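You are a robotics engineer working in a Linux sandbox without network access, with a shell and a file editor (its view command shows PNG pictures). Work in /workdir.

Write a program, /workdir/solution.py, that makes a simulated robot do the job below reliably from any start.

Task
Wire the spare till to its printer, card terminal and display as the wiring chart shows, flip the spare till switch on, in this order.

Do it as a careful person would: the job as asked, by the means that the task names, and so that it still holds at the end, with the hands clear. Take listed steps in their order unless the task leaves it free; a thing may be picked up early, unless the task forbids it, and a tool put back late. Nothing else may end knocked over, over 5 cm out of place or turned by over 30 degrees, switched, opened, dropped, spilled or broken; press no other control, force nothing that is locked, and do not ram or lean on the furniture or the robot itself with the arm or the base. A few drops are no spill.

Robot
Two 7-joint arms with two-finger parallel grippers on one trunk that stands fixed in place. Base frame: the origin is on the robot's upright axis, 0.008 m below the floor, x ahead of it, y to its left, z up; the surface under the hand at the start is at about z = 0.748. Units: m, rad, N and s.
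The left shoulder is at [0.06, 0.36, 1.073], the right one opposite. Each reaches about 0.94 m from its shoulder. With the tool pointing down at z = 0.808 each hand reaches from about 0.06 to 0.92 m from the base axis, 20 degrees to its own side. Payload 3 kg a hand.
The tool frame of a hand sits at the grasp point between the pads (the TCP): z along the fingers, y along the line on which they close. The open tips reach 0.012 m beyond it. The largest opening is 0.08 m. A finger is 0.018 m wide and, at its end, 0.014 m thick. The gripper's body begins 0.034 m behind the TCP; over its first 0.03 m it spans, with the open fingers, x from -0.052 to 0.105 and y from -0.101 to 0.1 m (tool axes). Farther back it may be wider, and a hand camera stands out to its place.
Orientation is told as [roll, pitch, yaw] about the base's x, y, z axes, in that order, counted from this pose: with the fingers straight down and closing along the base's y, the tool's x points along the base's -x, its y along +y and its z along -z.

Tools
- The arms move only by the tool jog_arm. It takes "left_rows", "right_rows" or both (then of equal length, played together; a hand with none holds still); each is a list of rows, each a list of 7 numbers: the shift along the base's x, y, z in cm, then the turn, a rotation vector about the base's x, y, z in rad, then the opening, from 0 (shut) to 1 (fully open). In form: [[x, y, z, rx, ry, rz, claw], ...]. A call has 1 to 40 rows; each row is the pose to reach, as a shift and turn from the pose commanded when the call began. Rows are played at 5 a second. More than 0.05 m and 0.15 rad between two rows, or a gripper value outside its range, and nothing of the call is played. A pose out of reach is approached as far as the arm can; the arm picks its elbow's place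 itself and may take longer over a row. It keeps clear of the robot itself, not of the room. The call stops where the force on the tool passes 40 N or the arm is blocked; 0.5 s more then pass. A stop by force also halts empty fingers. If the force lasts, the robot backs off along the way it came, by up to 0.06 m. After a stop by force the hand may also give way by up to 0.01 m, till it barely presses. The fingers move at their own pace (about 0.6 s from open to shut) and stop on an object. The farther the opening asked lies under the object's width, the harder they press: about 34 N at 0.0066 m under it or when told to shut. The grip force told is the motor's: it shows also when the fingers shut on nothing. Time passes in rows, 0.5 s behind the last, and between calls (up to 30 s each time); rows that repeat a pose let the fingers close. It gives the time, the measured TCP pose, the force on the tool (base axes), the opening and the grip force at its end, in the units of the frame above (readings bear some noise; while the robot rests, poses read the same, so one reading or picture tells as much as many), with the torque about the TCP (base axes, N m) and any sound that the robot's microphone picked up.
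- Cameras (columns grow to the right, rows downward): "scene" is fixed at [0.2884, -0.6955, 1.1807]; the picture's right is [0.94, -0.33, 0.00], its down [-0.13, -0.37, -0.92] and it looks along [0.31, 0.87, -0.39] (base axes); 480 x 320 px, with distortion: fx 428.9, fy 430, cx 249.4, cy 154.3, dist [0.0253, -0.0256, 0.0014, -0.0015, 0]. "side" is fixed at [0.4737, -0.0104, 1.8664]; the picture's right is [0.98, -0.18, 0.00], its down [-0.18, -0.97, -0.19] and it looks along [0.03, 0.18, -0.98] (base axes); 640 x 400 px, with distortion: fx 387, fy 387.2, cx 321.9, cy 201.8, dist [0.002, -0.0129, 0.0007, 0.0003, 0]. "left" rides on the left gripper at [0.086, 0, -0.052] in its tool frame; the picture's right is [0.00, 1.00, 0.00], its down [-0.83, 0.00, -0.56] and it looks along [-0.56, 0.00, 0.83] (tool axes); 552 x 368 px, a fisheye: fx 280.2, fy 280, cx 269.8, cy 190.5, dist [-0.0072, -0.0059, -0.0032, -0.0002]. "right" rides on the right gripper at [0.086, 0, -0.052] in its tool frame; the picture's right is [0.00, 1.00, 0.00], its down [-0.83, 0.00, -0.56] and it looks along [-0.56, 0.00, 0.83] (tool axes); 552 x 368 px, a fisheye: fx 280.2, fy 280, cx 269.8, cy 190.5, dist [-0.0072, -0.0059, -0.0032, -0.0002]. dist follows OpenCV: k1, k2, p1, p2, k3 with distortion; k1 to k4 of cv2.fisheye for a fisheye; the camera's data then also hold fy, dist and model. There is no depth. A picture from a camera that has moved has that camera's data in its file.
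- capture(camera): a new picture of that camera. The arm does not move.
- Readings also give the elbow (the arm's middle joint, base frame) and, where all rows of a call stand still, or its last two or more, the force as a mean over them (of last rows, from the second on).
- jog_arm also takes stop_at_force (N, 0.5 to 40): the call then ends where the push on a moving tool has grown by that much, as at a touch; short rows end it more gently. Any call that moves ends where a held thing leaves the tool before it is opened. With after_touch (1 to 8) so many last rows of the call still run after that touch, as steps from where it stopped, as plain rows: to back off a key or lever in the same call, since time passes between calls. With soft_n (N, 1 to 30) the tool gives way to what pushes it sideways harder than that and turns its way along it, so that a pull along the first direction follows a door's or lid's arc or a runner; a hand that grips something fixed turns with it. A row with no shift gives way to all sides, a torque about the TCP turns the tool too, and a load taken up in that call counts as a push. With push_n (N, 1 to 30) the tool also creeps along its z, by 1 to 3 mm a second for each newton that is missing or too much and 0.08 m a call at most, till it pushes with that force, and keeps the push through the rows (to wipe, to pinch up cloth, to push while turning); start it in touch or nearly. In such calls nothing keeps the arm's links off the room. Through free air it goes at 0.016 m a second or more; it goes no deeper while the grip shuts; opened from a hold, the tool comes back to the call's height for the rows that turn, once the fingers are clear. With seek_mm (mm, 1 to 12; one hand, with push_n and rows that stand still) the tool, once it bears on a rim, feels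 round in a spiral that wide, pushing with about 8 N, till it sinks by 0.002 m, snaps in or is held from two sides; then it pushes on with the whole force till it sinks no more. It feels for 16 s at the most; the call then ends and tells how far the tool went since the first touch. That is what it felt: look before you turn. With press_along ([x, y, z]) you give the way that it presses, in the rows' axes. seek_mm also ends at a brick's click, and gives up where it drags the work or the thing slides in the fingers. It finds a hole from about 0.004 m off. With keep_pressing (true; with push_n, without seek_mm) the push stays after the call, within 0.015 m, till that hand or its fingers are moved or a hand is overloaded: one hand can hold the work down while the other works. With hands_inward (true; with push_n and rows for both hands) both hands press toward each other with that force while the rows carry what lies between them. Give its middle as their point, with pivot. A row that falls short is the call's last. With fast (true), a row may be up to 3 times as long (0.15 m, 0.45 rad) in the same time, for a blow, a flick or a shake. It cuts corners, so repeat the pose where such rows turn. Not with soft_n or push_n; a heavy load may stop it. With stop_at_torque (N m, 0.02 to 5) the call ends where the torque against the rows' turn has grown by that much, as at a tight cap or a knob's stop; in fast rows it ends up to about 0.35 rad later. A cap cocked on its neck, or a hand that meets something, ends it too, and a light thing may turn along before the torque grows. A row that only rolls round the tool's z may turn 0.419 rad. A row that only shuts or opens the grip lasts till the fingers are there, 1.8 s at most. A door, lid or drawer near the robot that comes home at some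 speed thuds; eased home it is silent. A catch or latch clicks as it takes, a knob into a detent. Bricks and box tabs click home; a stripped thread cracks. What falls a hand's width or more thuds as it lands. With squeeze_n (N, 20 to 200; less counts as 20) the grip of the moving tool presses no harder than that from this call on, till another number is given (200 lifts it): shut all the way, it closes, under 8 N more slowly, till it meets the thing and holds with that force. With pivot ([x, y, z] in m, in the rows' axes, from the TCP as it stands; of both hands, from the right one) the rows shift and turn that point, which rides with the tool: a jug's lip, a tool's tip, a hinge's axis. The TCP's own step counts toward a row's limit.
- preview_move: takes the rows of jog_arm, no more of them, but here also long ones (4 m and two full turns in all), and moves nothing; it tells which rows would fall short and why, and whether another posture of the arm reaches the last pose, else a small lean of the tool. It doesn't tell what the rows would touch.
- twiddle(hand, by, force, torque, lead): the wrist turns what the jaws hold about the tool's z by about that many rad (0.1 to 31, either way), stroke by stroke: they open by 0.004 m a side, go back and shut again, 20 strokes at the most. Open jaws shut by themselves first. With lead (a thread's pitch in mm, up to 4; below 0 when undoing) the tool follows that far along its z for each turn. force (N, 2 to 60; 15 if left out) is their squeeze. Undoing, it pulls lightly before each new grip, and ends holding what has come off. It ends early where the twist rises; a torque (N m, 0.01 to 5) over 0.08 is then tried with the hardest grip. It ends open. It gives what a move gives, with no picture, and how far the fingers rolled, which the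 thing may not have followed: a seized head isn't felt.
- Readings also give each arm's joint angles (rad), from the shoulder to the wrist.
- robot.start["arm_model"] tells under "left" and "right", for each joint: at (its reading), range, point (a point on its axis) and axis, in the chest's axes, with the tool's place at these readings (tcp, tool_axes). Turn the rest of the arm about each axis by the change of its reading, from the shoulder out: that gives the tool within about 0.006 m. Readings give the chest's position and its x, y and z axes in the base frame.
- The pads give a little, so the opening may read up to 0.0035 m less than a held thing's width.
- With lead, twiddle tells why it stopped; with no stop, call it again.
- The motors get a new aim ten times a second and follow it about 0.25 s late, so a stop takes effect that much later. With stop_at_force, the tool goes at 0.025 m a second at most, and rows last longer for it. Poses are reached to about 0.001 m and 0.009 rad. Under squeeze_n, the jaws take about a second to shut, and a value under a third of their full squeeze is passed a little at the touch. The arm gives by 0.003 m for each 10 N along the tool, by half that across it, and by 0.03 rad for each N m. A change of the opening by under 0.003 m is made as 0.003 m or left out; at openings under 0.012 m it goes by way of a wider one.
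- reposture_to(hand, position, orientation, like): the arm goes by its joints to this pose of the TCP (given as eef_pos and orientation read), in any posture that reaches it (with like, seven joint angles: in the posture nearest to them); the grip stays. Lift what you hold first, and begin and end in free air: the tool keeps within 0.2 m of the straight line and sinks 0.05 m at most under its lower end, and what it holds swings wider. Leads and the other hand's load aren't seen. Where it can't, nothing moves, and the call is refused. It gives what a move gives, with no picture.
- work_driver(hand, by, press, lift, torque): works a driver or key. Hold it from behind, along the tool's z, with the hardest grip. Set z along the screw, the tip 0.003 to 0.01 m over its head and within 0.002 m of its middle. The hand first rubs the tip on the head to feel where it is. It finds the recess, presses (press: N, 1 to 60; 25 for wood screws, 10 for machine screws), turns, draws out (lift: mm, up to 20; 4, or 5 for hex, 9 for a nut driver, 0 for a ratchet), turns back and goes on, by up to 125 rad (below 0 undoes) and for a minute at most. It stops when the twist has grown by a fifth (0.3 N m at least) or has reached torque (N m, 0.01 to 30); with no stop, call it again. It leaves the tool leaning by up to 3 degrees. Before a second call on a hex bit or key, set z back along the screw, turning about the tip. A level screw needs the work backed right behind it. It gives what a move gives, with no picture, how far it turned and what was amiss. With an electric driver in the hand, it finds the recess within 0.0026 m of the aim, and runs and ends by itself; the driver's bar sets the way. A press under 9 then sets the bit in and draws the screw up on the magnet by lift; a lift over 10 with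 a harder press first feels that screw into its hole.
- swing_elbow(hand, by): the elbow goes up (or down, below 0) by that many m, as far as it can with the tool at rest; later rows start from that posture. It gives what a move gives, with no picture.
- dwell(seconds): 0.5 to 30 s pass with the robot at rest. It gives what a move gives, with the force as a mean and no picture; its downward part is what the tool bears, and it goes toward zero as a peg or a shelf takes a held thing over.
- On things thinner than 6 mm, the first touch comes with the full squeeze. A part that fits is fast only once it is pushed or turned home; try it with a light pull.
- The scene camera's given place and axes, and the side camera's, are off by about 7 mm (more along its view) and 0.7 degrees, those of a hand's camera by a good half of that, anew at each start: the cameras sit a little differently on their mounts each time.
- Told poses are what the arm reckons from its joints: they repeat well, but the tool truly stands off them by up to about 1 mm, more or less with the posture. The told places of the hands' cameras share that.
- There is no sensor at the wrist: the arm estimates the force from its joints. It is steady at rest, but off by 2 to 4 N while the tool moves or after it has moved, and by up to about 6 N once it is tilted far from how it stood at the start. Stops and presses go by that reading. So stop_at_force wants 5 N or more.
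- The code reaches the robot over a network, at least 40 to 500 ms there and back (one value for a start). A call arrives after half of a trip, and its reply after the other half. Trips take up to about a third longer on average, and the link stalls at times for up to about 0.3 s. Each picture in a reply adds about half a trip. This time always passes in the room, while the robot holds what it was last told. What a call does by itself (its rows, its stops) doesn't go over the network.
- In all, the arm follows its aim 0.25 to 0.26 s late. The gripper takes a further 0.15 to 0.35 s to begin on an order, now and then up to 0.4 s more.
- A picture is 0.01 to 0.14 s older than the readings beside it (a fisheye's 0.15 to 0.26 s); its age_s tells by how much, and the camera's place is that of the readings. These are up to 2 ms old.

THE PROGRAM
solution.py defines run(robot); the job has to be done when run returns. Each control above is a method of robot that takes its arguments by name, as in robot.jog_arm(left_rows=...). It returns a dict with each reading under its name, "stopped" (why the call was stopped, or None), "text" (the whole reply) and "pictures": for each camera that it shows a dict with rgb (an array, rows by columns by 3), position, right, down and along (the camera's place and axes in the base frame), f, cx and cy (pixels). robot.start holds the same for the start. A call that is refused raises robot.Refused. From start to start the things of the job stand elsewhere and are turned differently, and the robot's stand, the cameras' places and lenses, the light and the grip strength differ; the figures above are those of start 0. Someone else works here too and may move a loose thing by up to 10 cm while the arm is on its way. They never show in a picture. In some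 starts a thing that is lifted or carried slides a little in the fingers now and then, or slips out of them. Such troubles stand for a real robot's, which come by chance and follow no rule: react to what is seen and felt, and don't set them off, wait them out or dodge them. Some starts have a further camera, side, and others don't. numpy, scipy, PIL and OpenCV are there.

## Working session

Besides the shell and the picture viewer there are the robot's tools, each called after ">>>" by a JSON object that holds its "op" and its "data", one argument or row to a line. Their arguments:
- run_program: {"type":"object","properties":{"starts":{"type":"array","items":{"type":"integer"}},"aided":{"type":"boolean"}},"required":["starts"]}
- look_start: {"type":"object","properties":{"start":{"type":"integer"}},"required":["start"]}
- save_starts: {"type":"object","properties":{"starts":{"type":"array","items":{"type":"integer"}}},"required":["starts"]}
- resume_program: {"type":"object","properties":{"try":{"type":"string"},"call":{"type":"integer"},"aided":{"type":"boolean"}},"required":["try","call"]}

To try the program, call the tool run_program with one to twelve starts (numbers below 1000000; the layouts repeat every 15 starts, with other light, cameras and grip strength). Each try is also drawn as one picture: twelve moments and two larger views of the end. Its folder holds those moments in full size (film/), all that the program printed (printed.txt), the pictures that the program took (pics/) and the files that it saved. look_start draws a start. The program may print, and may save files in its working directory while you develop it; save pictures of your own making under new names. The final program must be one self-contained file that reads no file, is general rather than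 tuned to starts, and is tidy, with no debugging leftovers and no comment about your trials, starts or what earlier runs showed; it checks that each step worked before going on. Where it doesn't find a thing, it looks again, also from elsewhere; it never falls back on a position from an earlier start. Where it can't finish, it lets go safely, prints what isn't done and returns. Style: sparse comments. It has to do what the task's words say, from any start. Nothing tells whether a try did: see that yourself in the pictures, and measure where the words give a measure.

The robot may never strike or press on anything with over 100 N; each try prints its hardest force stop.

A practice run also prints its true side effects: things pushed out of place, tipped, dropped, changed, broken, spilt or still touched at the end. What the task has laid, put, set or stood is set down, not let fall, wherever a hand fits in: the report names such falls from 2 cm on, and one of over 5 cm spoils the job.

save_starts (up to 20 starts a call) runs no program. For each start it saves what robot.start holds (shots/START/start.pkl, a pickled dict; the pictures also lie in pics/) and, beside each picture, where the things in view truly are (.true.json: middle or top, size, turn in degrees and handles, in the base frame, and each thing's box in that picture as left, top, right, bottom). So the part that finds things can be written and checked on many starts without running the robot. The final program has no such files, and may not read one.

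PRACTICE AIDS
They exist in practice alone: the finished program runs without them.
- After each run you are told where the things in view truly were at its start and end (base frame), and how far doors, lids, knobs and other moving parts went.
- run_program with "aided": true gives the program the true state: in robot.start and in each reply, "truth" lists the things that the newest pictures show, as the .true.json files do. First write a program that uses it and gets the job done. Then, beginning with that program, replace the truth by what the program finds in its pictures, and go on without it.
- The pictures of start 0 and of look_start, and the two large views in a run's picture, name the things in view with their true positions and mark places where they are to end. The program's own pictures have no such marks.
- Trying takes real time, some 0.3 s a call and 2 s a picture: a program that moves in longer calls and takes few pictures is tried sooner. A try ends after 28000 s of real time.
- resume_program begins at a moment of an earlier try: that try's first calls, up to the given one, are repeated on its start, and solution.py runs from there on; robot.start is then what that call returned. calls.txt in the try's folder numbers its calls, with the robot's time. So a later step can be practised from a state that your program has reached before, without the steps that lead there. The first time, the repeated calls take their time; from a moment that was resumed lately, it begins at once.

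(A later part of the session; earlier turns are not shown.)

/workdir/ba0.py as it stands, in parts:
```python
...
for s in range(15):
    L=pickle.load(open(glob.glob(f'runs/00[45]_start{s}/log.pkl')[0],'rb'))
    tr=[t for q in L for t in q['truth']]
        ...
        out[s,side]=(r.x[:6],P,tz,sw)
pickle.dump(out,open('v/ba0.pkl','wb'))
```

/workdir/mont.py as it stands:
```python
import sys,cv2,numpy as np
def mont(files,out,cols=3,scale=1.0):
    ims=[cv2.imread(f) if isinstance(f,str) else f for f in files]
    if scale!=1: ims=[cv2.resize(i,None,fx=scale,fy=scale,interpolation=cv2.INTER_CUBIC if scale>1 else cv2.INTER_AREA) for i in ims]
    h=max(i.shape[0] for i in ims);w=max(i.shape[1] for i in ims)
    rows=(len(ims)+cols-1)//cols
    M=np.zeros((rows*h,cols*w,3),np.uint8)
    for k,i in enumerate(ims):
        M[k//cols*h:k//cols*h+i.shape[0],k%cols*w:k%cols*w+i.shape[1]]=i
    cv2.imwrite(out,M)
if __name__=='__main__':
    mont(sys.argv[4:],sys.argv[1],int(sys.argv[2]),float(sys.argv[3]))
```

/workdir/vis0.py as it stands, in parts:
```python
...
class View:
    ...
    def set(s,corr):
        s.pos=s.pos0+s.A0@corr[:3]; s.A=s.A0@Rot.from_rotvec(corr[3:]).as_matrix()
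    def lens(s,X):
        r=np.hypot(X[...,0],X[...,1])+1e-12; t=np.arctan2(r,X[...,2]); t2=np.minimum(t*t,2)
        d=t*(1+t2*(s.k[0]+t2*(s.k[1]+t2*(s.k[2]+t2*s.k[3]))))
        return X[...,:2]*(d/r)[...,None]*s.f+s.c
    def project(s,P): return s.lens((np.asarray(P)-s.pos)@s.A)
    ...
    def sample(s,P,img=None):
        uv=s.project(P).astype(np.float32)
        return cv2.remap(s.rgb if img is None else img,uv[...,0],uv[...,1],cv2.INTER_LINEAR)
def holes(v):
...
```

```bash
cd /workdir; cat > ba1.py <<'E'
import pickle,glob
from vis0 import *
from mont import mont
np.set_printoptions(precision=2,suppress=True,linewidth=170)
B=pickle.load(open('v/ba0.pkl','rb'))
def edge(img,uv,n,reach):
    t=np.arange(-reach-1,reach+1.01,0.25)
    P=uv[:,None]+n[:,None]*t[None,:,None]
    pr=ndi.map_coordinates(img,[P[...,1],P[...,0]],order=1,mode='nearest')
    g=ndi.gaussian_filter1d(pr,3,axis=1,order=1)[:,3:-3]; t=t[3:-3]
    k=g[:,1:-1].argmax(1)+1; i=np.arange(len(k))
    a,b,c=g[i,k-1],g[i,k],g[i,k+1]
    return t[k]+0.25*np.clip(0.5*(a-c)/(a-2*b+c-1e-9),-1,1),b*4
# outline in the flipped zoom of start 0 (left hand)
Z=np.array([(622,488),(490,503),(425,340),(520,212),(620,192),(638,265)])/5+[40,0]
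U0=np.array([551.5,367.5])-Z
Z=np.array([(982,488),(1113,503),(1178,338),(1083,205),(982,190),(966,262)])
U1=np.array([551.5,367.5])-((Z-[800,0])/5+[350,0])
out={};ims=[]
for s in range(15):
    L=pickle.load(open(glob.glob(f'runs/00[45]_start{s}/log.pkl')[0],'rb'))
    for side,k in(('left',2),('right',10)):
        v=View(L[k]); assert L[k]['side']==side
        g=cv2.GaussianBlur(v.gray,(0,0),0.5)
        lab,n=ndi.label(cv2.morphologyEx((v.rgb.max(2)<0.45*np.median(g)).astype(np.uint8),cv2.MORPH_OPEN,np.ones((5,5))))
        im=cv2.resize(v.rgb[:,:,::-1],None,fx=2,fy=2,interpolation=cv2.INTER_CUBIC)
        res=[]
        for U in(U0,U1):
            cs=np.array(ndi.center_of_mass(lab>0,lab,range(1,n+1)))[:,::-1]
            c0=U.mean(0); c=cs[np.linalg.norm(cs-c0,axis=1).argmin()]
            Q=U+(c-c0)+[0,3]
            for reach in(6,3,2):
                lines=[];pts=[]
                for a,b in zip(Q[:-1],Q[1:]):
                    uv=a+(b-a)*np.linspace(0.25,0.75,7)[:,None]; n_=np.array([-(b-a)[1],(b-a)[0]]); n_/=np.linalg.norm(n_)
                    if n_@(a-c)<0:n_=-n_
                    d,_=edge(g,uv,np.tile(n_,(7,1)),reach); e=uv+d[:,None]*n_
                    if reach==6: e=uv+np.median(d)*n_
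                    l=cv2.fitLine(e.astype(np.float32),cv2.DIST_HUBER,0.3,0.01,0.01).ravel(); lines.append([-l[1],l[0],l[1]*l[2]-l[0]*l[3]]); pts.append(e)
                lines=np.array(lines); X=np.cross(lines[:-1],lines[1:]); X=X[:,:2]/X[:,2:]
                pj=lambda p,l:p-(l[:2]@p+l[2])*l[:2]
                Q=np.vstack([pj(Q[0]+X[0]-Q[1],lines[0]),X,pj(Q[-1]+X[-1]-Q[-2],lines[-1])])
            res.append((Q,np.array(pts)))
            for q in Q: cv2.circle(im,tuple((q*2+0.5).round().astype(int)),2,(0,0,255),-1)
        out[s,side]=res
        ims.append(np.hstack([im[480:700,200:420],im[480:700,700:920]]))
mont(ims,'v/a.png',4)
pickle.dump(out,open('v/fing.pkl','wb'))
for k,(c,P,tz,sw) in B.items():
    if len(P)!=7: continue
    d=P[0]-P[-1]; d/=np.linalg.norm(d); n=np.array([d[1],-d[0],0]); ref=P[6] if k[1]=='left' else P[4]
    print(k,(P-P[3])@n*1e3,'yaw',round(-d[0],3),sw['axis'][0],'switch',(sw['pivot']-ref)@np.array([n,d,[0,0,1]]).T*1e3)
E
python3 ba1.py
```

```text
(0, 'left') [-0.89 -0.26  0.06  0.   -0.22 -0.55 -0.89] yaw 0.111 -0.11 switch [54.74  0.49 24.15]
(0, 'right') [-0.19  0.05  0.02  0.    0.01 -0.37 -0.19] yaw 0.107 -0.11 switch [54.51 -0.67 22.6 ]
(1, 'left') [-0.76 -0.31 -0.02  0.   -0.44 -0.53 -0.76] yaw 0.067 -0.07 switch [55.14  0.84 22.83]
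(1, 'right') [ 0.36 -0.8   0.1   0.    0.06  0.08  0.36] yaw 0.067 -0.07 switch [54.85 -0.07 21.52]
(2, 'left') [-0.64  0.04  0.06  0.   -0.55 -0.83 -0.64] yaw 0.014 -0.01 switch [54.7   0.04 23.37]
(2, 'right') [0.18 0.31 0.27 0.   0.01 0.27 0.18] yaw 0.013 -0.01 switch [54.95 -0.32 23.78]
(3, 'left') [-0.21 -0.44 -0.34  0.   -0.21 -0.29 -0.21] yaw 0.011 -0.01 switch [55.39  0.41 23.88]
(3, 'right') [-0.54 -0.49 -0.22  0.    0.43  0.06 -0.54] yaw 0.012 -0.01 switch [54.4  -1.43 25.1 ]
(4, 'left') [ 0.02 -0.76 -0.23  0.    0.05 -0.1   0.02] yaw -0.07 0.07 switch [55.72  0.31 25.08]
(4, 'right') [-0.12  0.21 -0.12  0.    0.05 -0.13 -0.12] yaw -0.069 0.07 switch [54.28 -0.18 24.38]
(5, 'left') [ 0.13 -0.05 -0.25  0.    0.05  0.1   0.13] yaw 0.032 -0.03 switch [54.64  0.17 22.84]
(5, 'right') [-0.3  -0.16 -0.14  0.   -0.04 -0.15 -0.3 ] yaw 0.033 -0.03 switch [54.8   0.12 24.68]
(6, 'left') [ 0.31 -0.25 -0.21  0.   -0.03 -0.12  0.31] yaw -0.031 0.03 switch [54.43 -1.89 23.68]
(6, 'right') [-0.31 -0.42 -0.32  0.    0.06 -0.18 -0.31] yaw -0.031 0.03 switch [55.63 -0.05 24.58]
(7, 'left') [ 0.05 -0.57  0.21  0.    0.01 -0.08  0.05] yaw 0.095 -0.09 switch [55.6  -0.19 23.56]
(7, 'right') [-0.05 -0.24  0.12  0.    0.05 -0.4  -0.05] yaw 0.094 -0.09 switch [55.64 -1.34 23.57]
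(8, 'left') [-1.02 -2.27  0.07  0.   -0.48 -1.67 -1.02] yaw -0.034 0.04 switch [55.02 -0.85 23.11]
(9, 'left') [-0.13 -0.19 -0.28  0.   -0.59 -1.1  -0.13] yaw -0.013 0.02 switch [53.65  1.96 22.62]
(9, 'right') [-0.03 -0.1  -0.08  0.   -0.29  0.23 -0.03] yaw -0.015 0.02 switch [56.69  1.48 25.08]
(10, 'left') [-0.18 -0.05  0.22  0.   -0.1  -0.23 -0.18] yaw 0.044 -0.05 switch [55.63  0.94 24.41]
(10, 'right') [-0.32  0.1   0.    0.   -0.   -0.08 -0.32] yaw 0.044 -0.05 switch [55.58  1.09 23.91]
(11, 'left') [-0.76 -2.1   0.23  0.   -0.27 -0.33 -0.76] yaw -0.002 0.01 switch [54.42 -1.71 23.74]
(11, 'right') [0.17 0.41 0.04 0.   0.01 0.19 0.17] yaw -0.009 0.01 switch [54.89  0.61 23.3 ]
(12, 'left') [-0.36 -0.51 -0.54  0.   -0.24 -0.52 -0.36] yaw -0.043 0.04 switch [54.38  1.56 22.74]
(13, 'left') [ 0.24 -0.   -0.05  0.    0.04  0.01  0.24] yaw 0.118 -0.12 switch [55.97 -0.07 23.62]
(13, 'right') [ 0.35 -0.09  0.    0.    0.07  0.12  0.35] yaw 0.122 -0.12 switch [55.34 -0.05 24.1 ]
(14, 'left') [-0.19 -0.26 -0.18  0.    0.19  0.15 -0.19] yaw -0.034 0.04 switch [55.62 -0.19 24.33]
(14, 'right') [-0.51 -0.3  -0.07  0.   -0.05 -0.32 -0.51] yaw -0.036 0.04 switch [55.49  0.59 23.9 ]
```

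View /workdir/v/a.png

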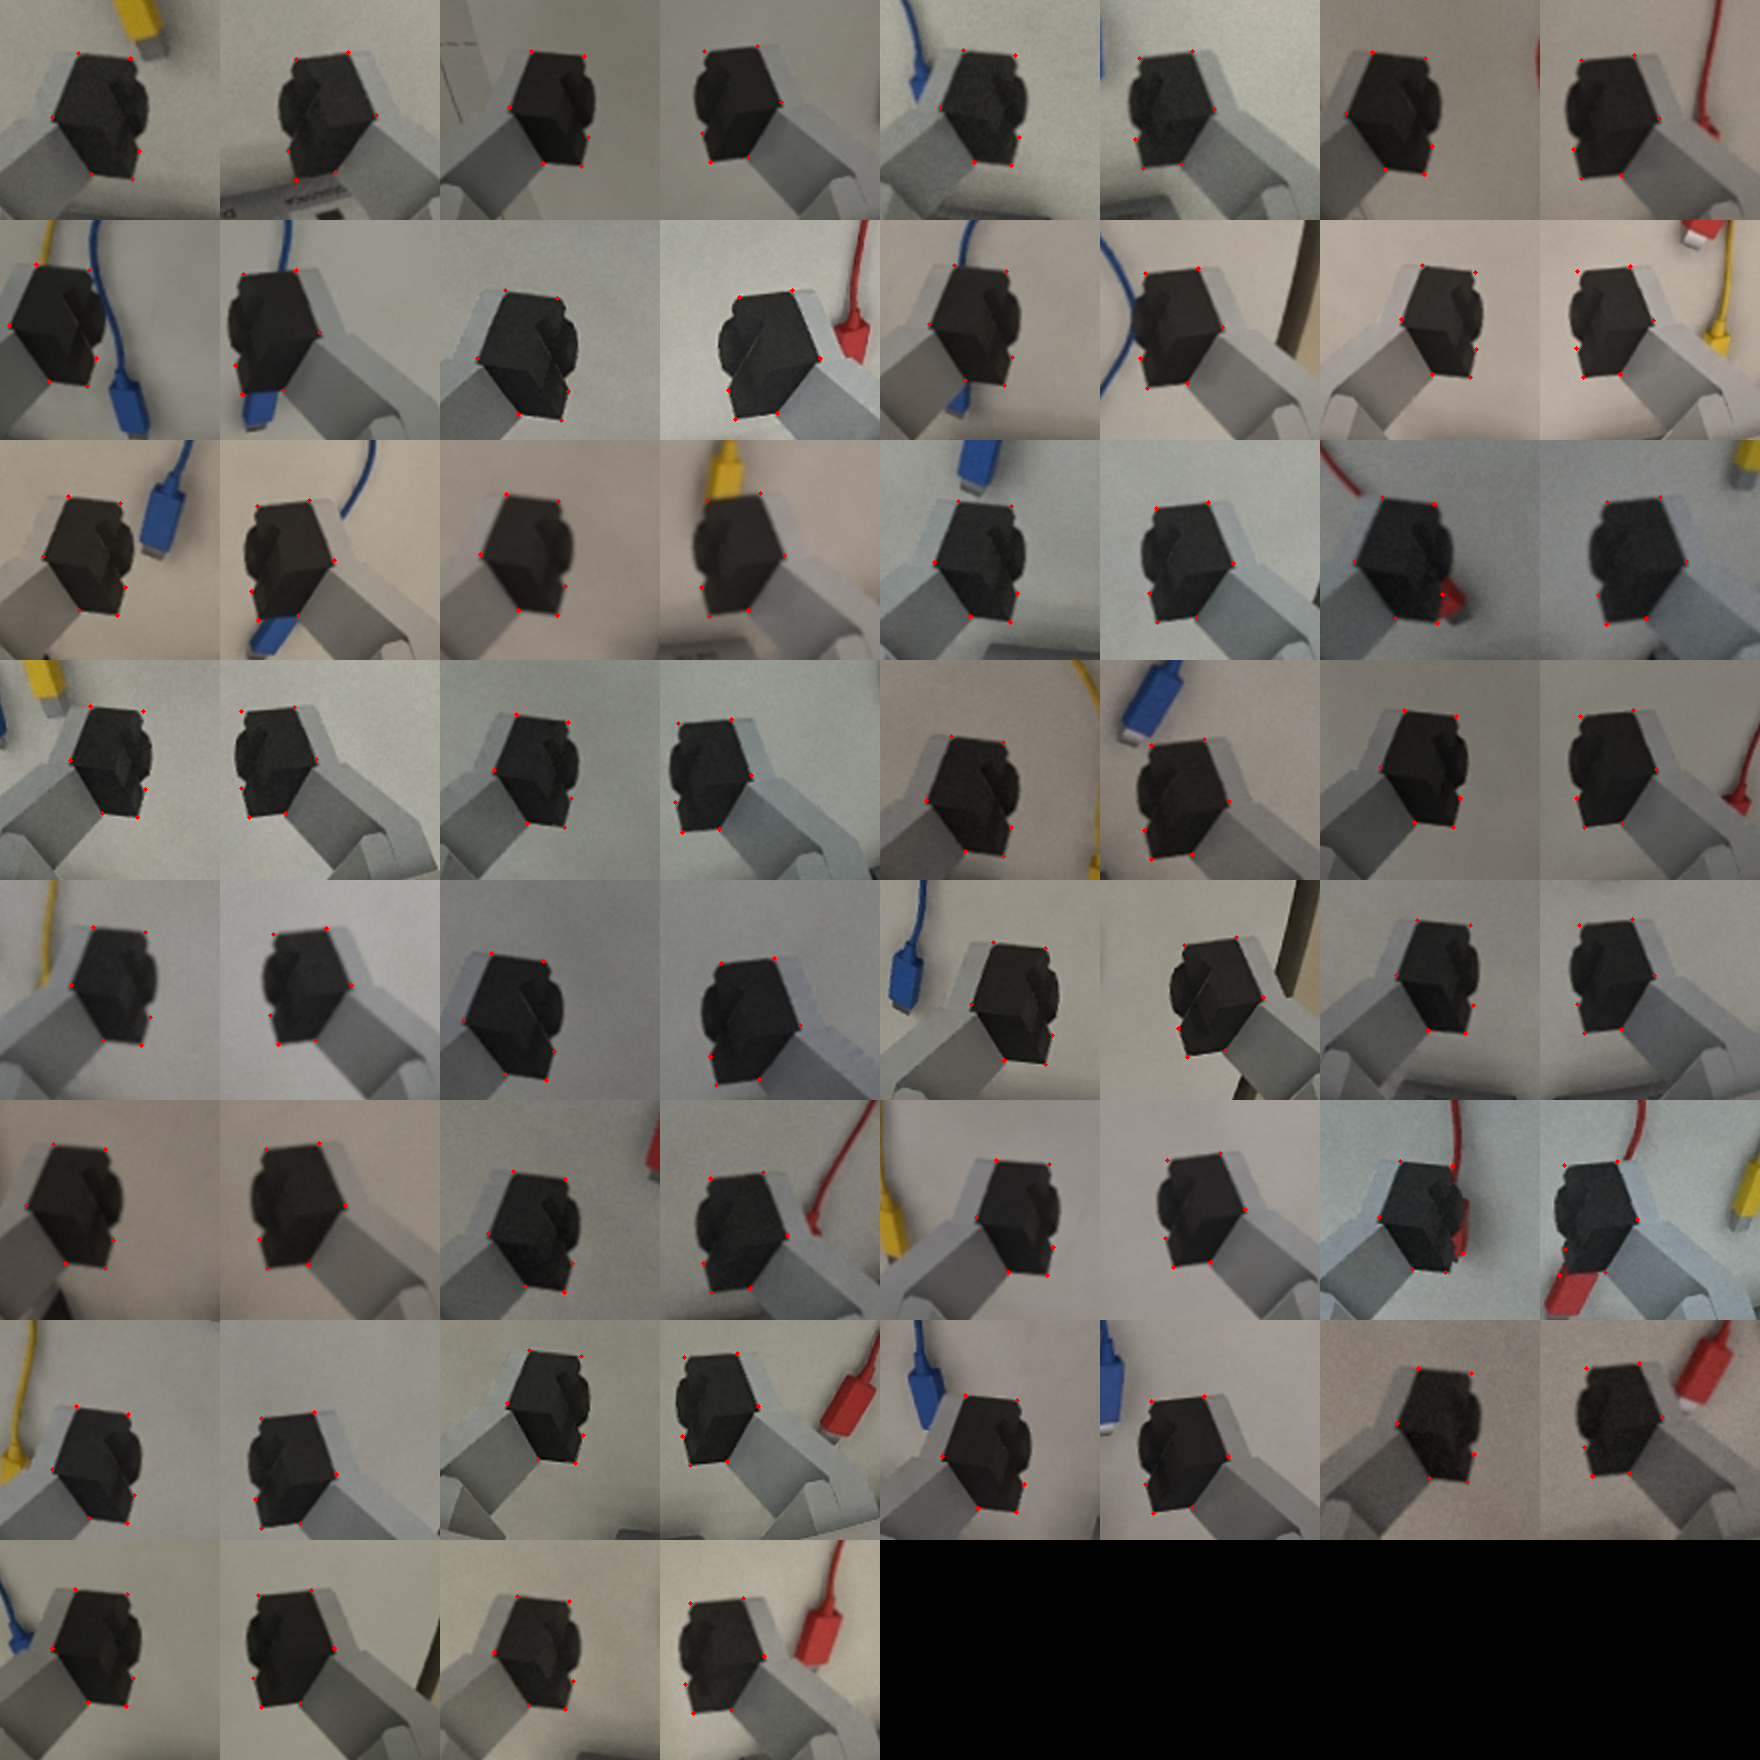

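```bash
cd /workdir; cat > ba2.py <<'E'
import pickle,glob
from vis0 import *
from scipy.sparse import lil_matrix
np.set_printoptions(precision=2,suppress=True,linewidth=170)
B=pickle.load(open('v/ba0.pkl','rb'));F=pickle.load(open('v/fing.pkl','rb'))
ROW=np.array([0.33,0.27,0.1,0.05,0,-0.05,-0.1,-0.23,-0.37])
Ls={s:pickle.load(open(glob.glob(f'runs/00[45]_start{s}/log.pkl')[0],'rb')) for s in range(15)}
for k in range(len(Ls[0])):
    m=np.array([L[k]['R'].T@(L[k]['position']-L[k]['p']) for L in Ls.values()])*1e3
    a=np.array([Rot.from_matrix(L[k]['R'].T@View(L[k]).A0).as_rotvec() for L in Ls.values()])*1e3
    print(k,Ls[0][k]['side'],m.mean(0),m.std(0),a.mean(0),a.std(0))
M={sd:np.median([q['R'].T@(q['position']-q['p']) for L in Ls.values() for q in L if q['side']==sd],0) for sd in('left','right')}
RC=Rot.from_matrix([q['R'].T@View(q).A0 for L in Ls.values() for q in L]).mean().as_matrix(); print(M['left']*1e3,M['right']*1e3,RC*1e3)
def row(x): return x[:3]+ROW[:,None]*[-np.sin(x[3]),np.cos(x[3]),0]
D=[];X=[]
for (s,side),(c,P,tz,sw) in B.items():
    V=[View(q,c) for q in Ls[s] if q['side']==side and q['p'][2]<0.89]
    yaw=np.arctan2(-(P[0]-P[-1])[0],(P[0]-P[-1])[1]); x=np.r_[P[4] if side=='left' else P[2],yaw]
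    ob=[]
    for v in V:
        h=holes(v); pr=v.project(row(x))
        if len(h)==0: continue
        d=np.linalg.norm(pr[:,None]-h[None],axis=2); j=np.where(d.min(1)<4)[0]; ob.append((v,j,h[d.argmin(1)[j]]))
    D.append((s,side,ob,np.array([F[s,side][0][0][1:5],F[s,side][1][0][1:5]]),tz)); X.append(np.r_[c,x])
def res1(d,x,pad,off,wz):
    s,side,ob,f,tz=d; r=[]
    for v,j,h in ob:
        v.set(x[:6]); r.append((v.project(row(x[6:])[j])-h).ravel())
    P=np.array([pad*[1,-1,1],pad])+off
    C=((P-M[side])@RC-x[:3])@Rot.from_rotvec(x[3:6]).as_matrix()
    r.append(2*(v.lens(C)-f).ravel()); r.append([wz*(x[8]-tz-0.036)*1e3])
    return np.concatenate(r)
pad=np.array([[9,50,12],[9,50,-6],[-9,50,-6],[-9,40,-6]])*1e-3
def res(z): return np.concatenate([res1(d,z[15+10*i:25+10*i],z[:12].reshape(4,3),z[12:15]*(1 if d[1]=='left' else -1),0.0) for i,d in enumerate(D)])
z=np.r_[pad.ravel(),0,0,0,np.ravel(X)]
n=[len(res1(d,x,pad,0,0)) for d,x in zip(D,X)]; S=lil_matrix((sum(n),len(z))); o=0
for i,k in enumerate(n): S[o:o+k,:15]=1; S[o:o+k,15+10*i:25+10*i]=1; o+=k
from scipy.optimize._numdiff import approx_derivative
for it in range(14):
    r=res(z); J=approx_derivative(res,z,method='2-point',abs_step=1e-6,sparsity=S).toarray(); w=1/np.sqrt(1+(r/(3 if it<2 else 0.4))**2)
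    z=z-np.linalg.lstsq(J*w[:,None],r*w,rcond=None)[0]
print(z[:12].reshape(4,3)*1e3,z[12:15]*1e3)
for i,d in enumerate(D):
    x=z[15+10*i:25+10*i]; r=res1(d,x,z[:12].reshape(4,3),z[12:15]*(1 if d[1]=='left' else -1),1)
    print(d[0],d[1],x[:6]*1e3,x[6:]*1e3,'dz',r[-1].round(2),'res',np.median(abs(r[:-17])).round(2),np.median(abs(r[-17:-1])/2).round(2))
pickle.dump({(d[0],d[1]):z[15+10*i:25+10*i] for i,d in enumerate(D)},open('v/ba2.pkl','wb'))
E
python3 ba2.py
```

```text
0 left [ 85.65  -0.53 -52.6 ] [0.14 0.2  0.15] [-467.46 -467.34 1520.2 ] [1.22 1.34 1.22]
1 right [ 87.02   0.69 -51.23] [0.23 0.18 0.18] [-466.82 -467.44 1519.83] [1.01 1.44 1.23]
2 left [ 85.93  -0.51 -52.62] [0.19 0.18 0.33] [-468.87 -468.19 1519.78] [1.21 1.46 1.14]
3 left [ 85.82  -0.45 -52.6 ] [0.14 0.2  0.13] [-467.3  -467.85 1519.96] [1.01 1.35 0.77]
4 left [ 85.82  -0.4  -52.62] [0.19 0.29 0.17] [-467.17 -468.27 1519.7 ] [1.16 1.43 0.98]
5 left [ 85.89  -0.29 -52.63] [0.13 0.13 0.16] [-467.23 -468.09 1519.94] [0.7  1.13 0.79]
6 left [ 85.78  -0.45 -52.56] [0.21 0.18 0.13] [-467.17 -467.96 1519.97] [0.75 1.2  0.9 ]
7 left [ 85.86  -0.34 -52.53] [0.17 0.13 0.15] [-467.24 -467.91 1520.13] [1.1  1.17 0.99]
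8 left [ 85.84  -0.6  -52.59] [0.09 0.19 0.18] [-468.13 -467.65 1519.91] [1.32 1.03 1.09]
9 left [ 85.76  -0.56 -52.58] [0.19 0.3  0.21] [-467.04 -467.79 1520.4 ] [0.85 1.45 0.91]
10 right [ 87.33   0.75 -51.27] [0.15 0.19 0.13] [-468.47 -468.68 1519.93] [1.04 1.07 1.15]
11 right [ 87.15   0.65 -51.15] [0.18 0.19 0.12] [-466.86 -468.18 1520.27] [1.02 1.08 0.79]
12 right [ 86.95   0.6  -51.24] [0.3  0.25 0.19] [-467.48 -467.53 1520.68] [0.81 1.03 0.85]
13 right [ 87.07   0.57 -51.28] [0.16 0.21 0.15] [-467.52 -467.81 1520.06] [0.99 1.24 1.07]
14 right [ 87.09   0.57 -51.2 ] [0.21 0.15 0.16] [-467.34 -467.81 1520.06] [0.91 1.29 1.19]
15 right [ 87.12   0.71 -51.15] [0.19 0.17 0.16] [-467.52 -468.   1520.47] [1.04 0.74 0.98]
16 right [ 87.1    0.58 -51.09] [0.22 0.21 0.19] [-467.8  -467.88 1519.85] [1.12 0.91 1.05]
17 right [ 87.04   0.69 -51.24] [0.17 0.19 0.13] [-466.9  -467.75 1520.06] [1.13 0.87 1.06]
18 right [ 87.11   0.7  -51.16] [0.15 0.21 0.18] [-467.06 -468.1  1520.07] [1.3  0.89 0.84]
[ 85.84  -0.45 -52.6 ] [ 87.09   0.68 -51.2 ] [[  -0.4  -827.   -562.2 ]
 [1000.     -0.23   -0.38]
 [   0.18 -562.2   827.  ]]
[[  7.89 -49.97  10.21]
 [  9.85 -48.87  -5.33]
 [ -7.81 -48.02  -6.23]
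 [ -8.67 -40.13  -5.59]] [ 0.1  -0.11  0.04]
0 left [-2.21  1.26  5.31 -3.45 -2.59 -3.01] [741.09 186.01 783.93 105.59] dz -0.07 res 0.11 0.08
0 right [-1.8   2.16 -4.76  0.54  5.07  7.61] [740.99 186.15 784.43 105.97] dz 0.43 res 0.14 0.03
1 left [ 1.72 -0.37 -3.58 -1.24 -6.4  -0.67] [746.76 150.93 778.48  66.15] dz 1.48 res 0.17 0.11
1 right [ 2.81  2.3   3.41 -8.13  2.13 -1.52] [746.46 152.   777.42  66.25] dz 0.42 res 0.23 0.1
2 left [ 6.22  1.64  3.08 -5.29 12.7  -1.25] [768.21  69.58 774.61  13.95] dz 0.61 res 0.14 0.11
2 right [-1.88  0.9   8.88 -4.02 -3.03 -1.79] [767.77  69.8  773.77  13.77] dz -0.23 res 0.18 0.13
3 left [ 0.76  1.72 -0.57  3.52  3.16 -4.46] [760.4  -27.35 774.78  13.37] dz -0.22 res 0.11 0.07
3 right [-2.31  0.64 -8.51 -9.53  1.27 -5.09] [760.74 -26.02 775.63  13.67] dz 0.63 res 0.18 0.18
4 left [ 2.3  -1.22 -0.12 -2.78  3.23 -5.38] [748.54  61.17 769.72 -69.18] dz -0.28 res 0.13 0.09
4 right [ 1.03  2.47  1.64 -2.24  1.76  3.6 ] [749.71  61.2  770.02 -71.19] dz 0.02 res 0.11 0.1
5 left [-0.2  -1.49  1.58 -4.1  -1.84 -2.88] [733.1    8.76 780.01  32.53] dz 0.01 res 0.09 0.07
5 right [ 0.2   2.84  6.45 -4.45 -6.58  2.9 ] [732.84   9.27 779.96  32.8 ] dz -0.04 res 0.08 0.1
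6 left [ 1.2  -1.09 -9.49 -2.51  7.3   1.02] [767.4  108.89 785.43 -28.18] dz 0.43 res 0.12 0.17
6 right [ 3.77 -0.03 -7.05  2.33 -4.57 -0.6 ] [766.32 107.16 784.86 -31.25] dz -0.14 res 0.11 0.13
7 left [ 0.77 -3.97  2.88 -1.19 -1.07 -4.51] [763.22 113.83 770.46  93.44] dz 0.46 res 0.14 0.12
7 right [-1.44  1.01 -3.52 -9.02  9.07 -5.13] [763.02 114.86 770.58  94.66] dz 0.58 res 0.08 0.12
8 left [-2.12  0.75 -2.61  0.    1.14 -5.65] [757.97 114.89 784.35 -37.23] dz 0.35 res 0.12 0.14
8 right [ 1.6  -0.54  8.33 -7.98 -5.29 -2.54] [757.87 114.38 784.44 -39.92] dz 0.44 res 0.16 0.08
9 left [-6.9  -1.03  0.48  0.51 -2.88 -2.32] [761.28 -40.56 766.81 -12.89] dz 0.81 res 0.17 0.11
9 right [-2.12  2.5  -7.75 -5.1   4.92 -0.1 ] [759.41 -40.06 764.78 -16.03] dz -1.22 res 0.25 0.17
10 left [ 3.25  2.96  4.06 -1.35  3.69  6.51] [733.33  85.6  774.96  45.5 ] dz -0.04 res 0.1 0.13
10 right [ 0.13 -1.14  1.51 -0.61 -1.25  0.1 ] [733.27  85.62 775.09  45.4 ] dz 0.09 res 0.11 0.09
11 left [-5.44 -0.94 -4.49  6.42 -3.29  4.07] [774.78  71.69 773.86  -7.64] dz -0.14 res 0.17 0.07
11 right [ 1.62 -1.61 -6.38 -5.65  4.96  2.1 ] [775.22  71.18 774.32  -9.89] dz 0.32 res 0.19 0.15
12 left [ 1.36 -7.29  0.23 -1.07  0.09 -5.07] [753.97  36.91 782.3  -42.71] dz 0.46 res 0.1 0.15
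12 right [  0.5    3.34  -9.33 -10.41   4.61  -3.66] [753.98  36.81 781.79 -43.79] dz -0.05 res 0.13 0.07
13 left [-1.29 -4.38 -0.33 -0.03  4.18 -4.55] [737.58  79.31 779.3  120.3 ] dz 0.3 res 0.1 0.15
13 right [-2.46  2.63 -6.17  1.71  2.92  7.62] [737.79  79.52 779.66 120.49] dz 0.66 res 0.14 0.13
14 left [ 0.79 -0.57 -1.97 -9.39  8.36 -2.05] [760.73   7.18 767.63 -37.01] dz -0.37 res 0.16 0.06
14 right [ 1.78  0.2  -4.45 -2.38  0.1  -1.51] [761.42   7.7  768.59 -36.63] dz 0.59 res 0.14 0.04
```

```bash
cd /workdir; cat > g1.py <<'E'
import pickle,glob
from vis0 import *
from mont import mont
np.set_printoptions(precision=2,suppress=True,linewidth=170)
B=pickle.load(open('v/ba2.pkl','rb'))
L=pickle.load(open('runs/003_start0/log.pkl','rb'))
V=[View(q,B[0,q['side']][:6]) for q in L]
def ortho(v,c,a,b,ra,rb,s,grid=5):
    u=np.arange(ra[0],ra[1],1/s);w=np.arange(rb[1],rb[0],-1/s)
    P=np.array(c)+(u[None,:,None]*np.array(a)+w[:,None,None]*np.array(b))*1e-3
    im=np.ascontiguousarray(cv2.convertScaleAbs(v.sample(P),alpha=1.3)[:,:,::-1])
    for k in range(ra[0],ra[1],grid):
        x=int((k-ra[0])*s); im[::4,x]=(0,255,0) if k else (0,0,255)
        if k%(2*grid)==0: cv2.putText(im,str(k),(x+2,12),0,0.4,(0,0,0))
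    for k in range(rb[1],rb[0],-grid):
        y=int((rb[1]-k)*s); im[y,::4]=(0,255,0) if k else (0,0,255)
        if k%(2*grid)==0: cv2.putText(im,str(k),(2,y-2),0,0.4,(0,0,0))
    return im
if __name__=='__main__':
    ims=[]
    for i,c,yaw,h in[(10,[.518,.33],-4,11),(10,[.595,.286],16,13),(12,[.663,-.039],0,12),(12,[.66,.065],16,13),(13,[.663,-.039],0,12),(6,[.66,.065],16,13)]:
        y=np.radians(yaw)
        for z in(h,h/2+(4 if h==13 else 2.2)):
            ims.append(ortho(V[i],c+[.748+z/1e3],[np.cos(y),np.sin(y),0],[-np.sin(y),np.cos(y),0],(-40,40),(-15,15),9))
    mont(ims,'v/a.png',2)
    x=B[0,'left'][6:]; n=np.array([np.cos(x[3]),np.sin(x[3]),0]); d=np.array([-n[1],n[0],0]); c=x[:3]-[0,0,.036]
    mont([ortho(V[i],c,-d,[0,0,1],r,(-10,80),4,10) for i,r in[(2,(-400,-200)),(4,(-150,50)),(12,(100,300)),(14,(260,460))]],'v/b.png',2)
E
python3 g1.py
```

```text
(no output)
```

View /workdir/v/a.png

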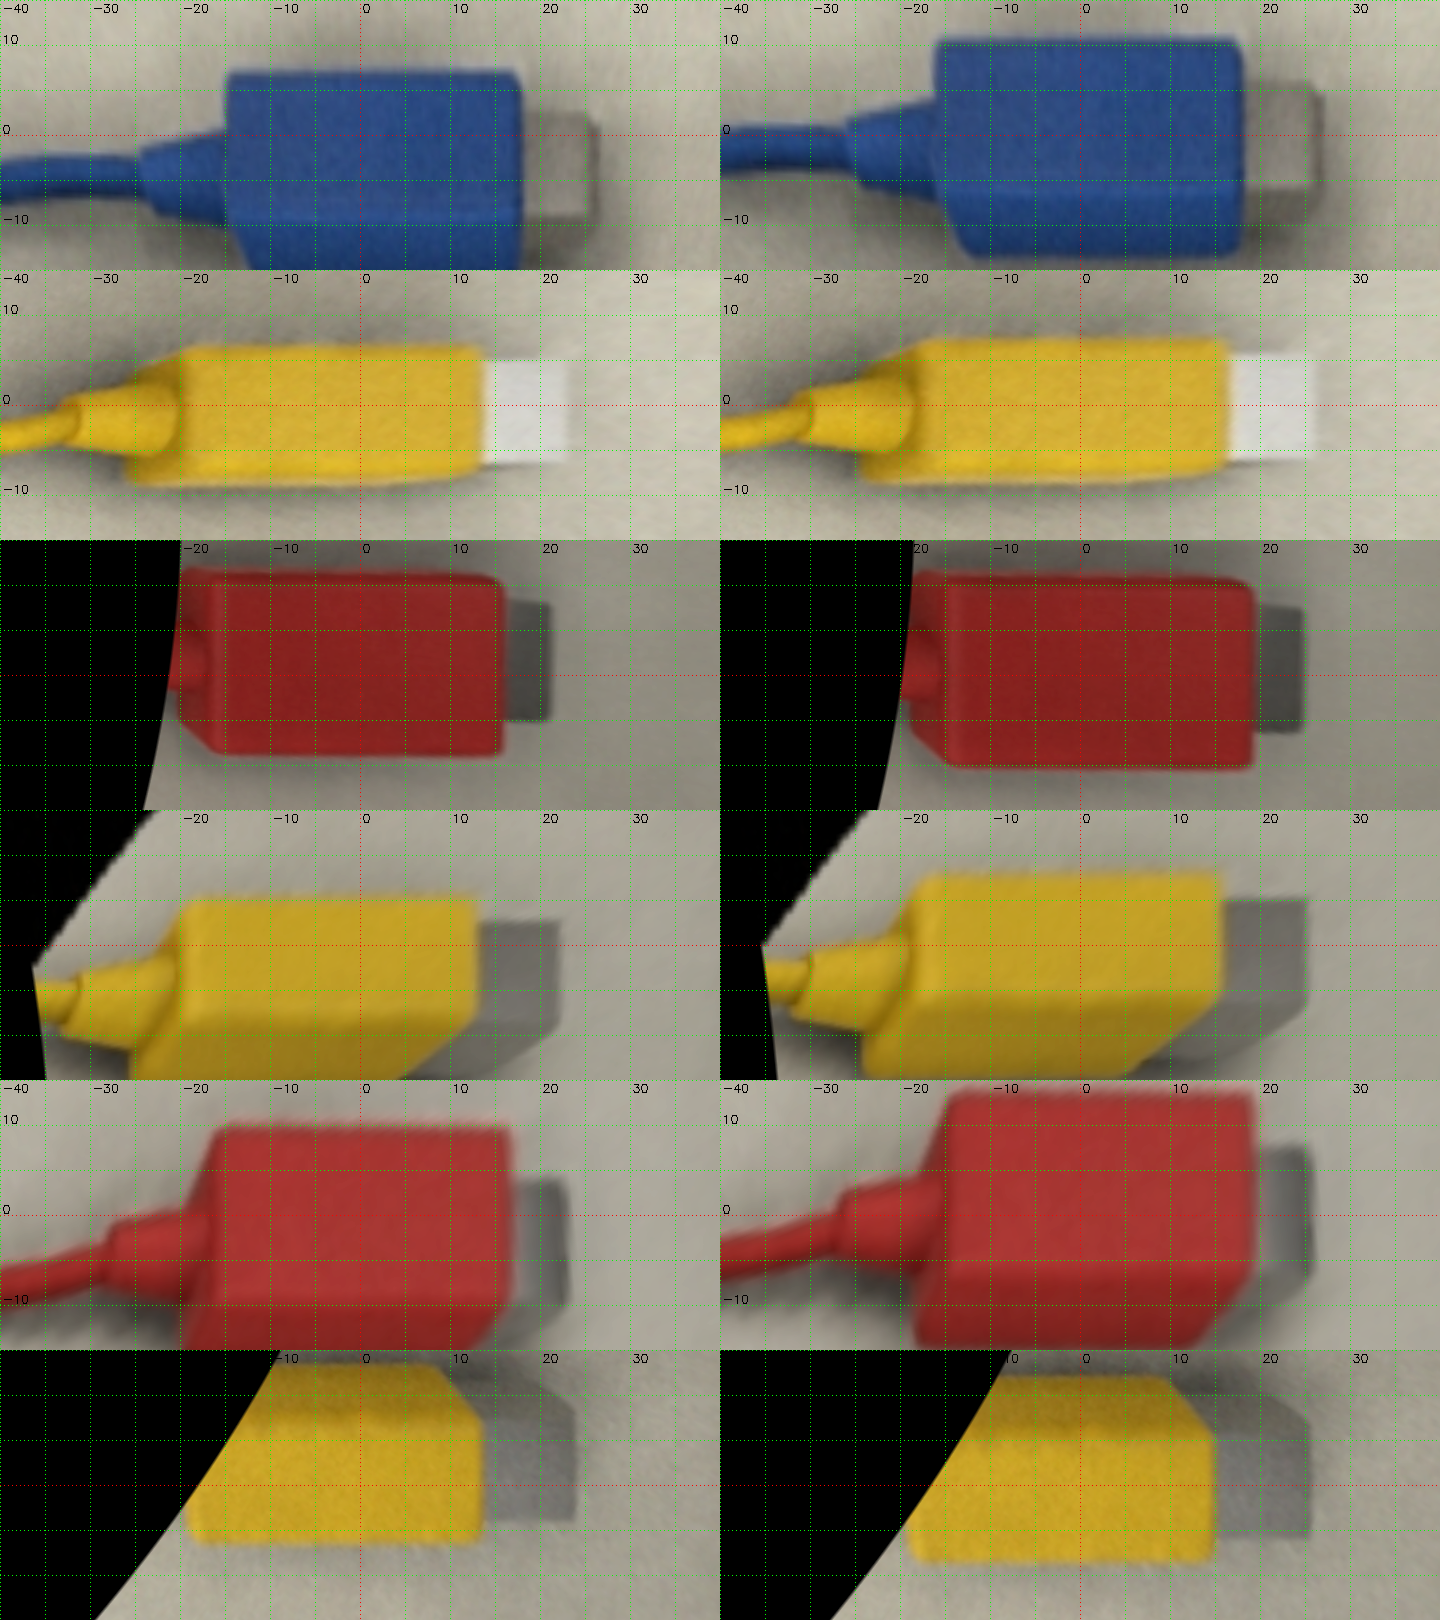

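View /workdir/v/b.png

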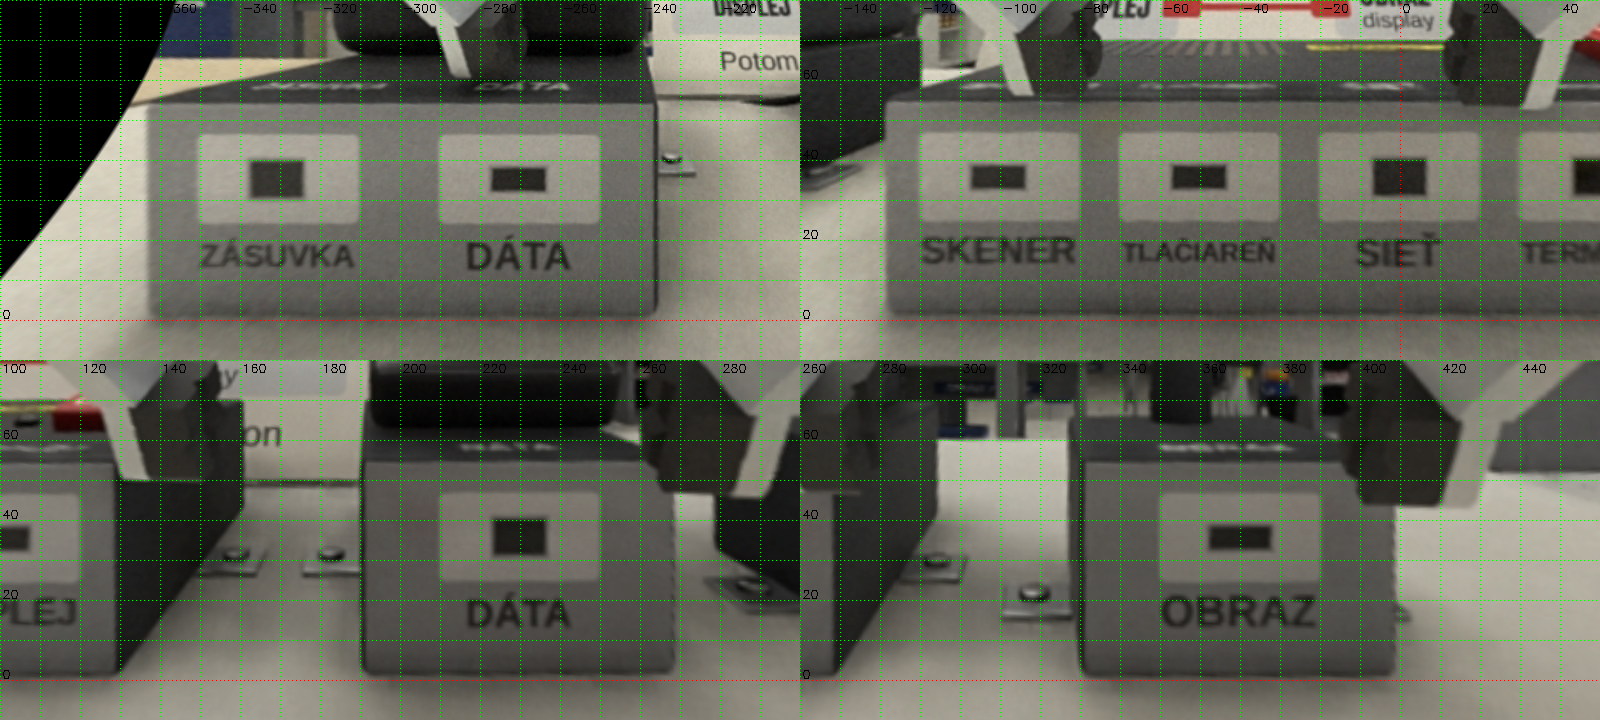

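```bash
cd /workdir; cat > g2.py <<'E'
import pickle,glob,itertools
from vis0 import *
from mont import mont
B=pickle.load(open('v/ba2.pkl','rb'))
BOX=[((0,.17),(.235,.365),(0,.056)),((.05,.17),(.235,.365),(.056,.125)),((0,.15),(-.13,.13),(0,.056)),((0,.13),(-.27,-.19),(0,.056)),((.025,.15),(-.27,-.19),(.056,.145)),((0,.08),(-.41,-.33),(0,.056)),((.035,.07),(-.44,-.30),(.19,.25))]
ims=[]
for f,s,ks in[('runs/003_start0',0,(0,3,7,8,11,13)),('runs/004_start4',4,(0,1,12))]:
  L=pickle.load(open(f+'/log.pkl','rb'))
  for k in ks:
    q=L[k];x=B[s,q['side']];v=View(q,x[:6]);R=Rot.from_euler('z',x[9]).as_matrix()
    im=cv2.resize(((v.rgb[:,:,::-1]/255)**0.6*255).astype(np.uint8),None,fx=1.15,fy=1.15)
    for b in BOX:
        C=np.array(list(itertools.product(*b)))
        for i in range(8):
            for j in(1,2,4):
                if not i&j:
                    P=np.linspace(C[i],C[i+j],10)@R.T+x[6:9]; cv2.polylines(im,[(v.project(P)*1.15).astype(np.int32)],0,(0,255,0))
    ims.append(np.ascontiguousarray(im[::-1,::-1]))
mont(ims,'v/a.png',3)
E
python3 g2.py
```

```text
(no output)
```

View /workdir/v/a.png

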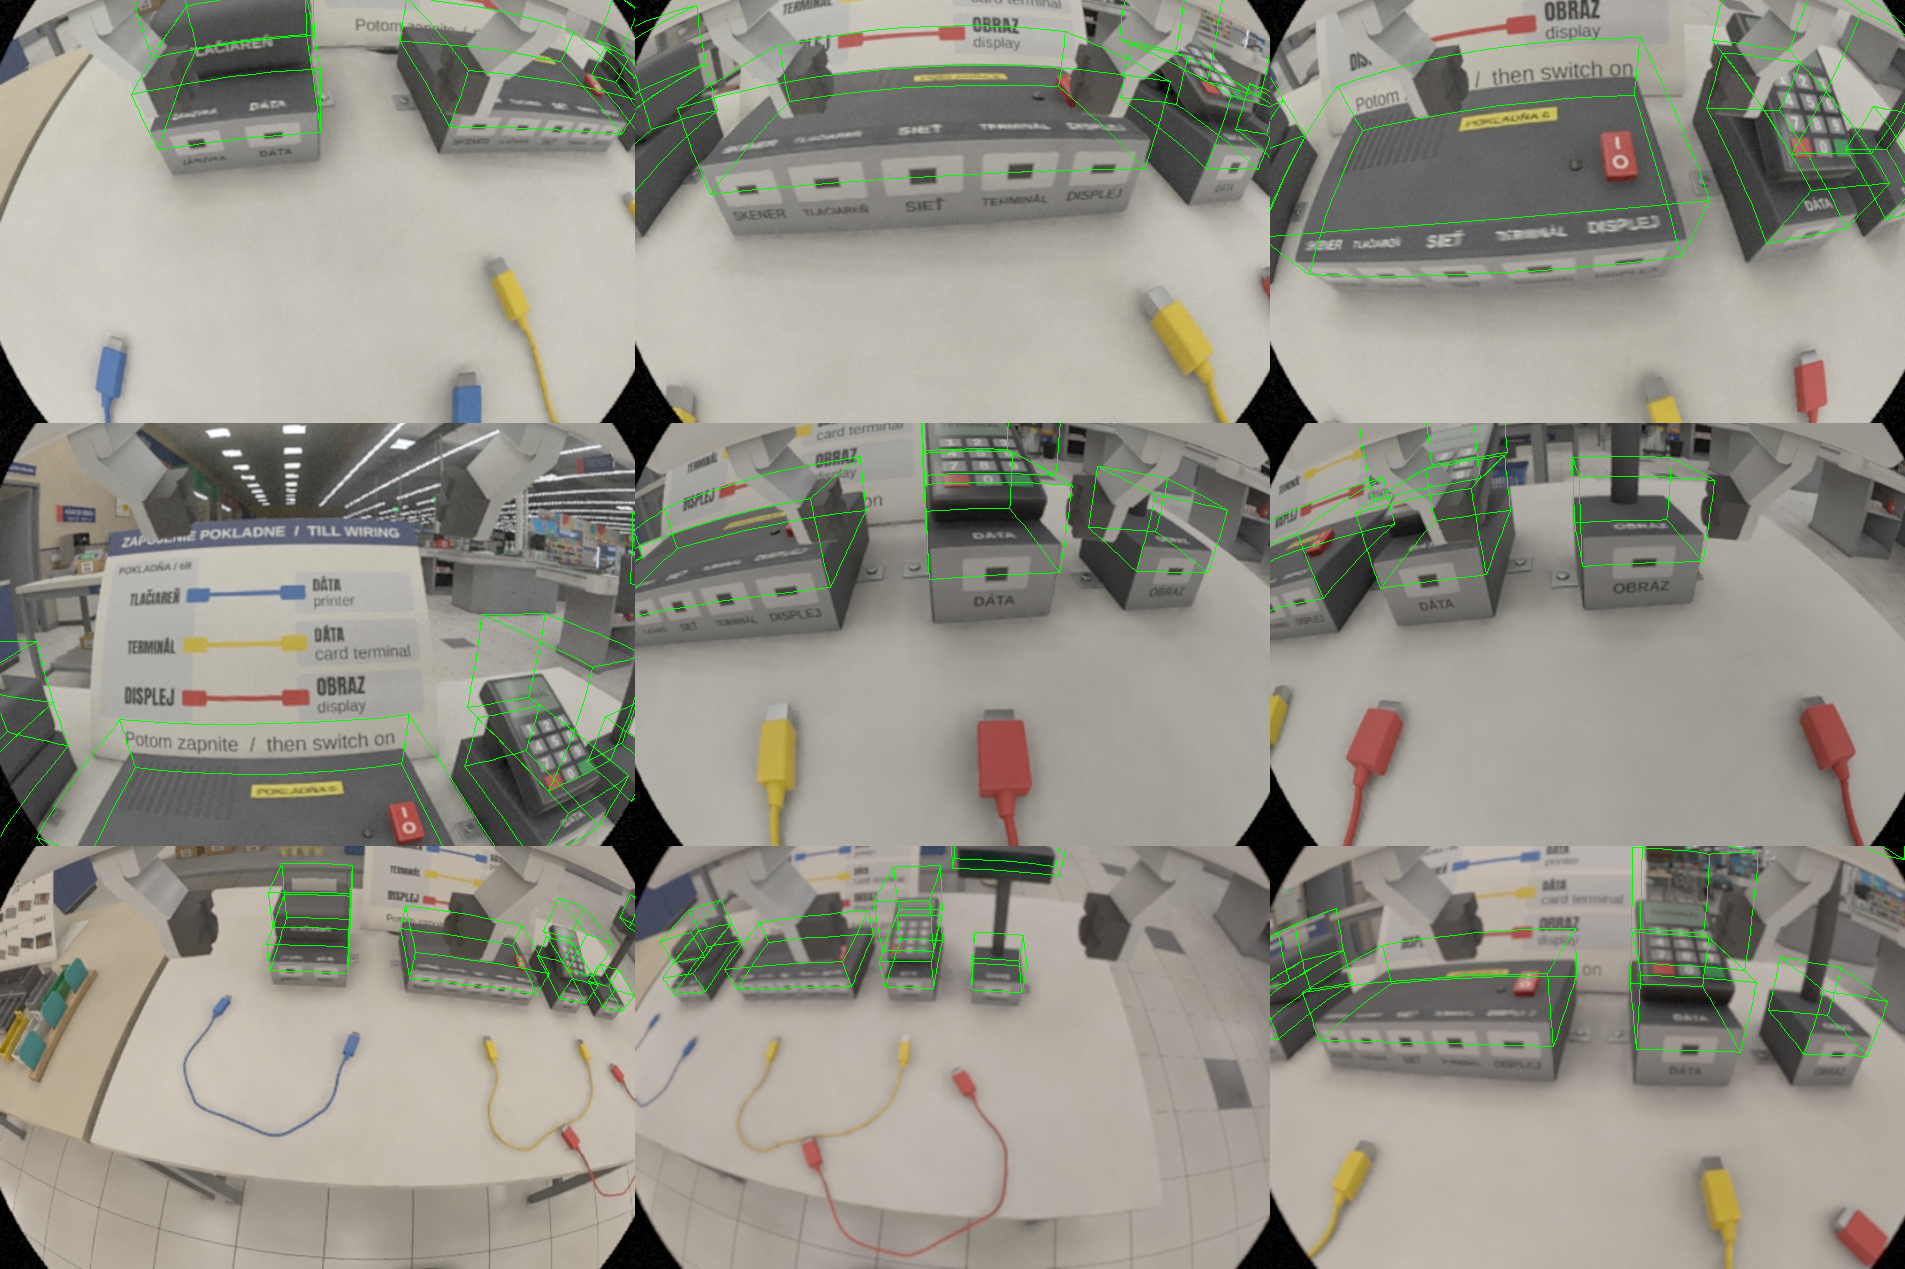

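```bash
cd /workdir; sed -i 's/+x\[6:9\]; cv2/+x[6:9]-[0,0,.036]; cv2/; s/(.19,.25)/(.225,.285)/' g2.py; python3 g2.py
```

```text
(no output)
```

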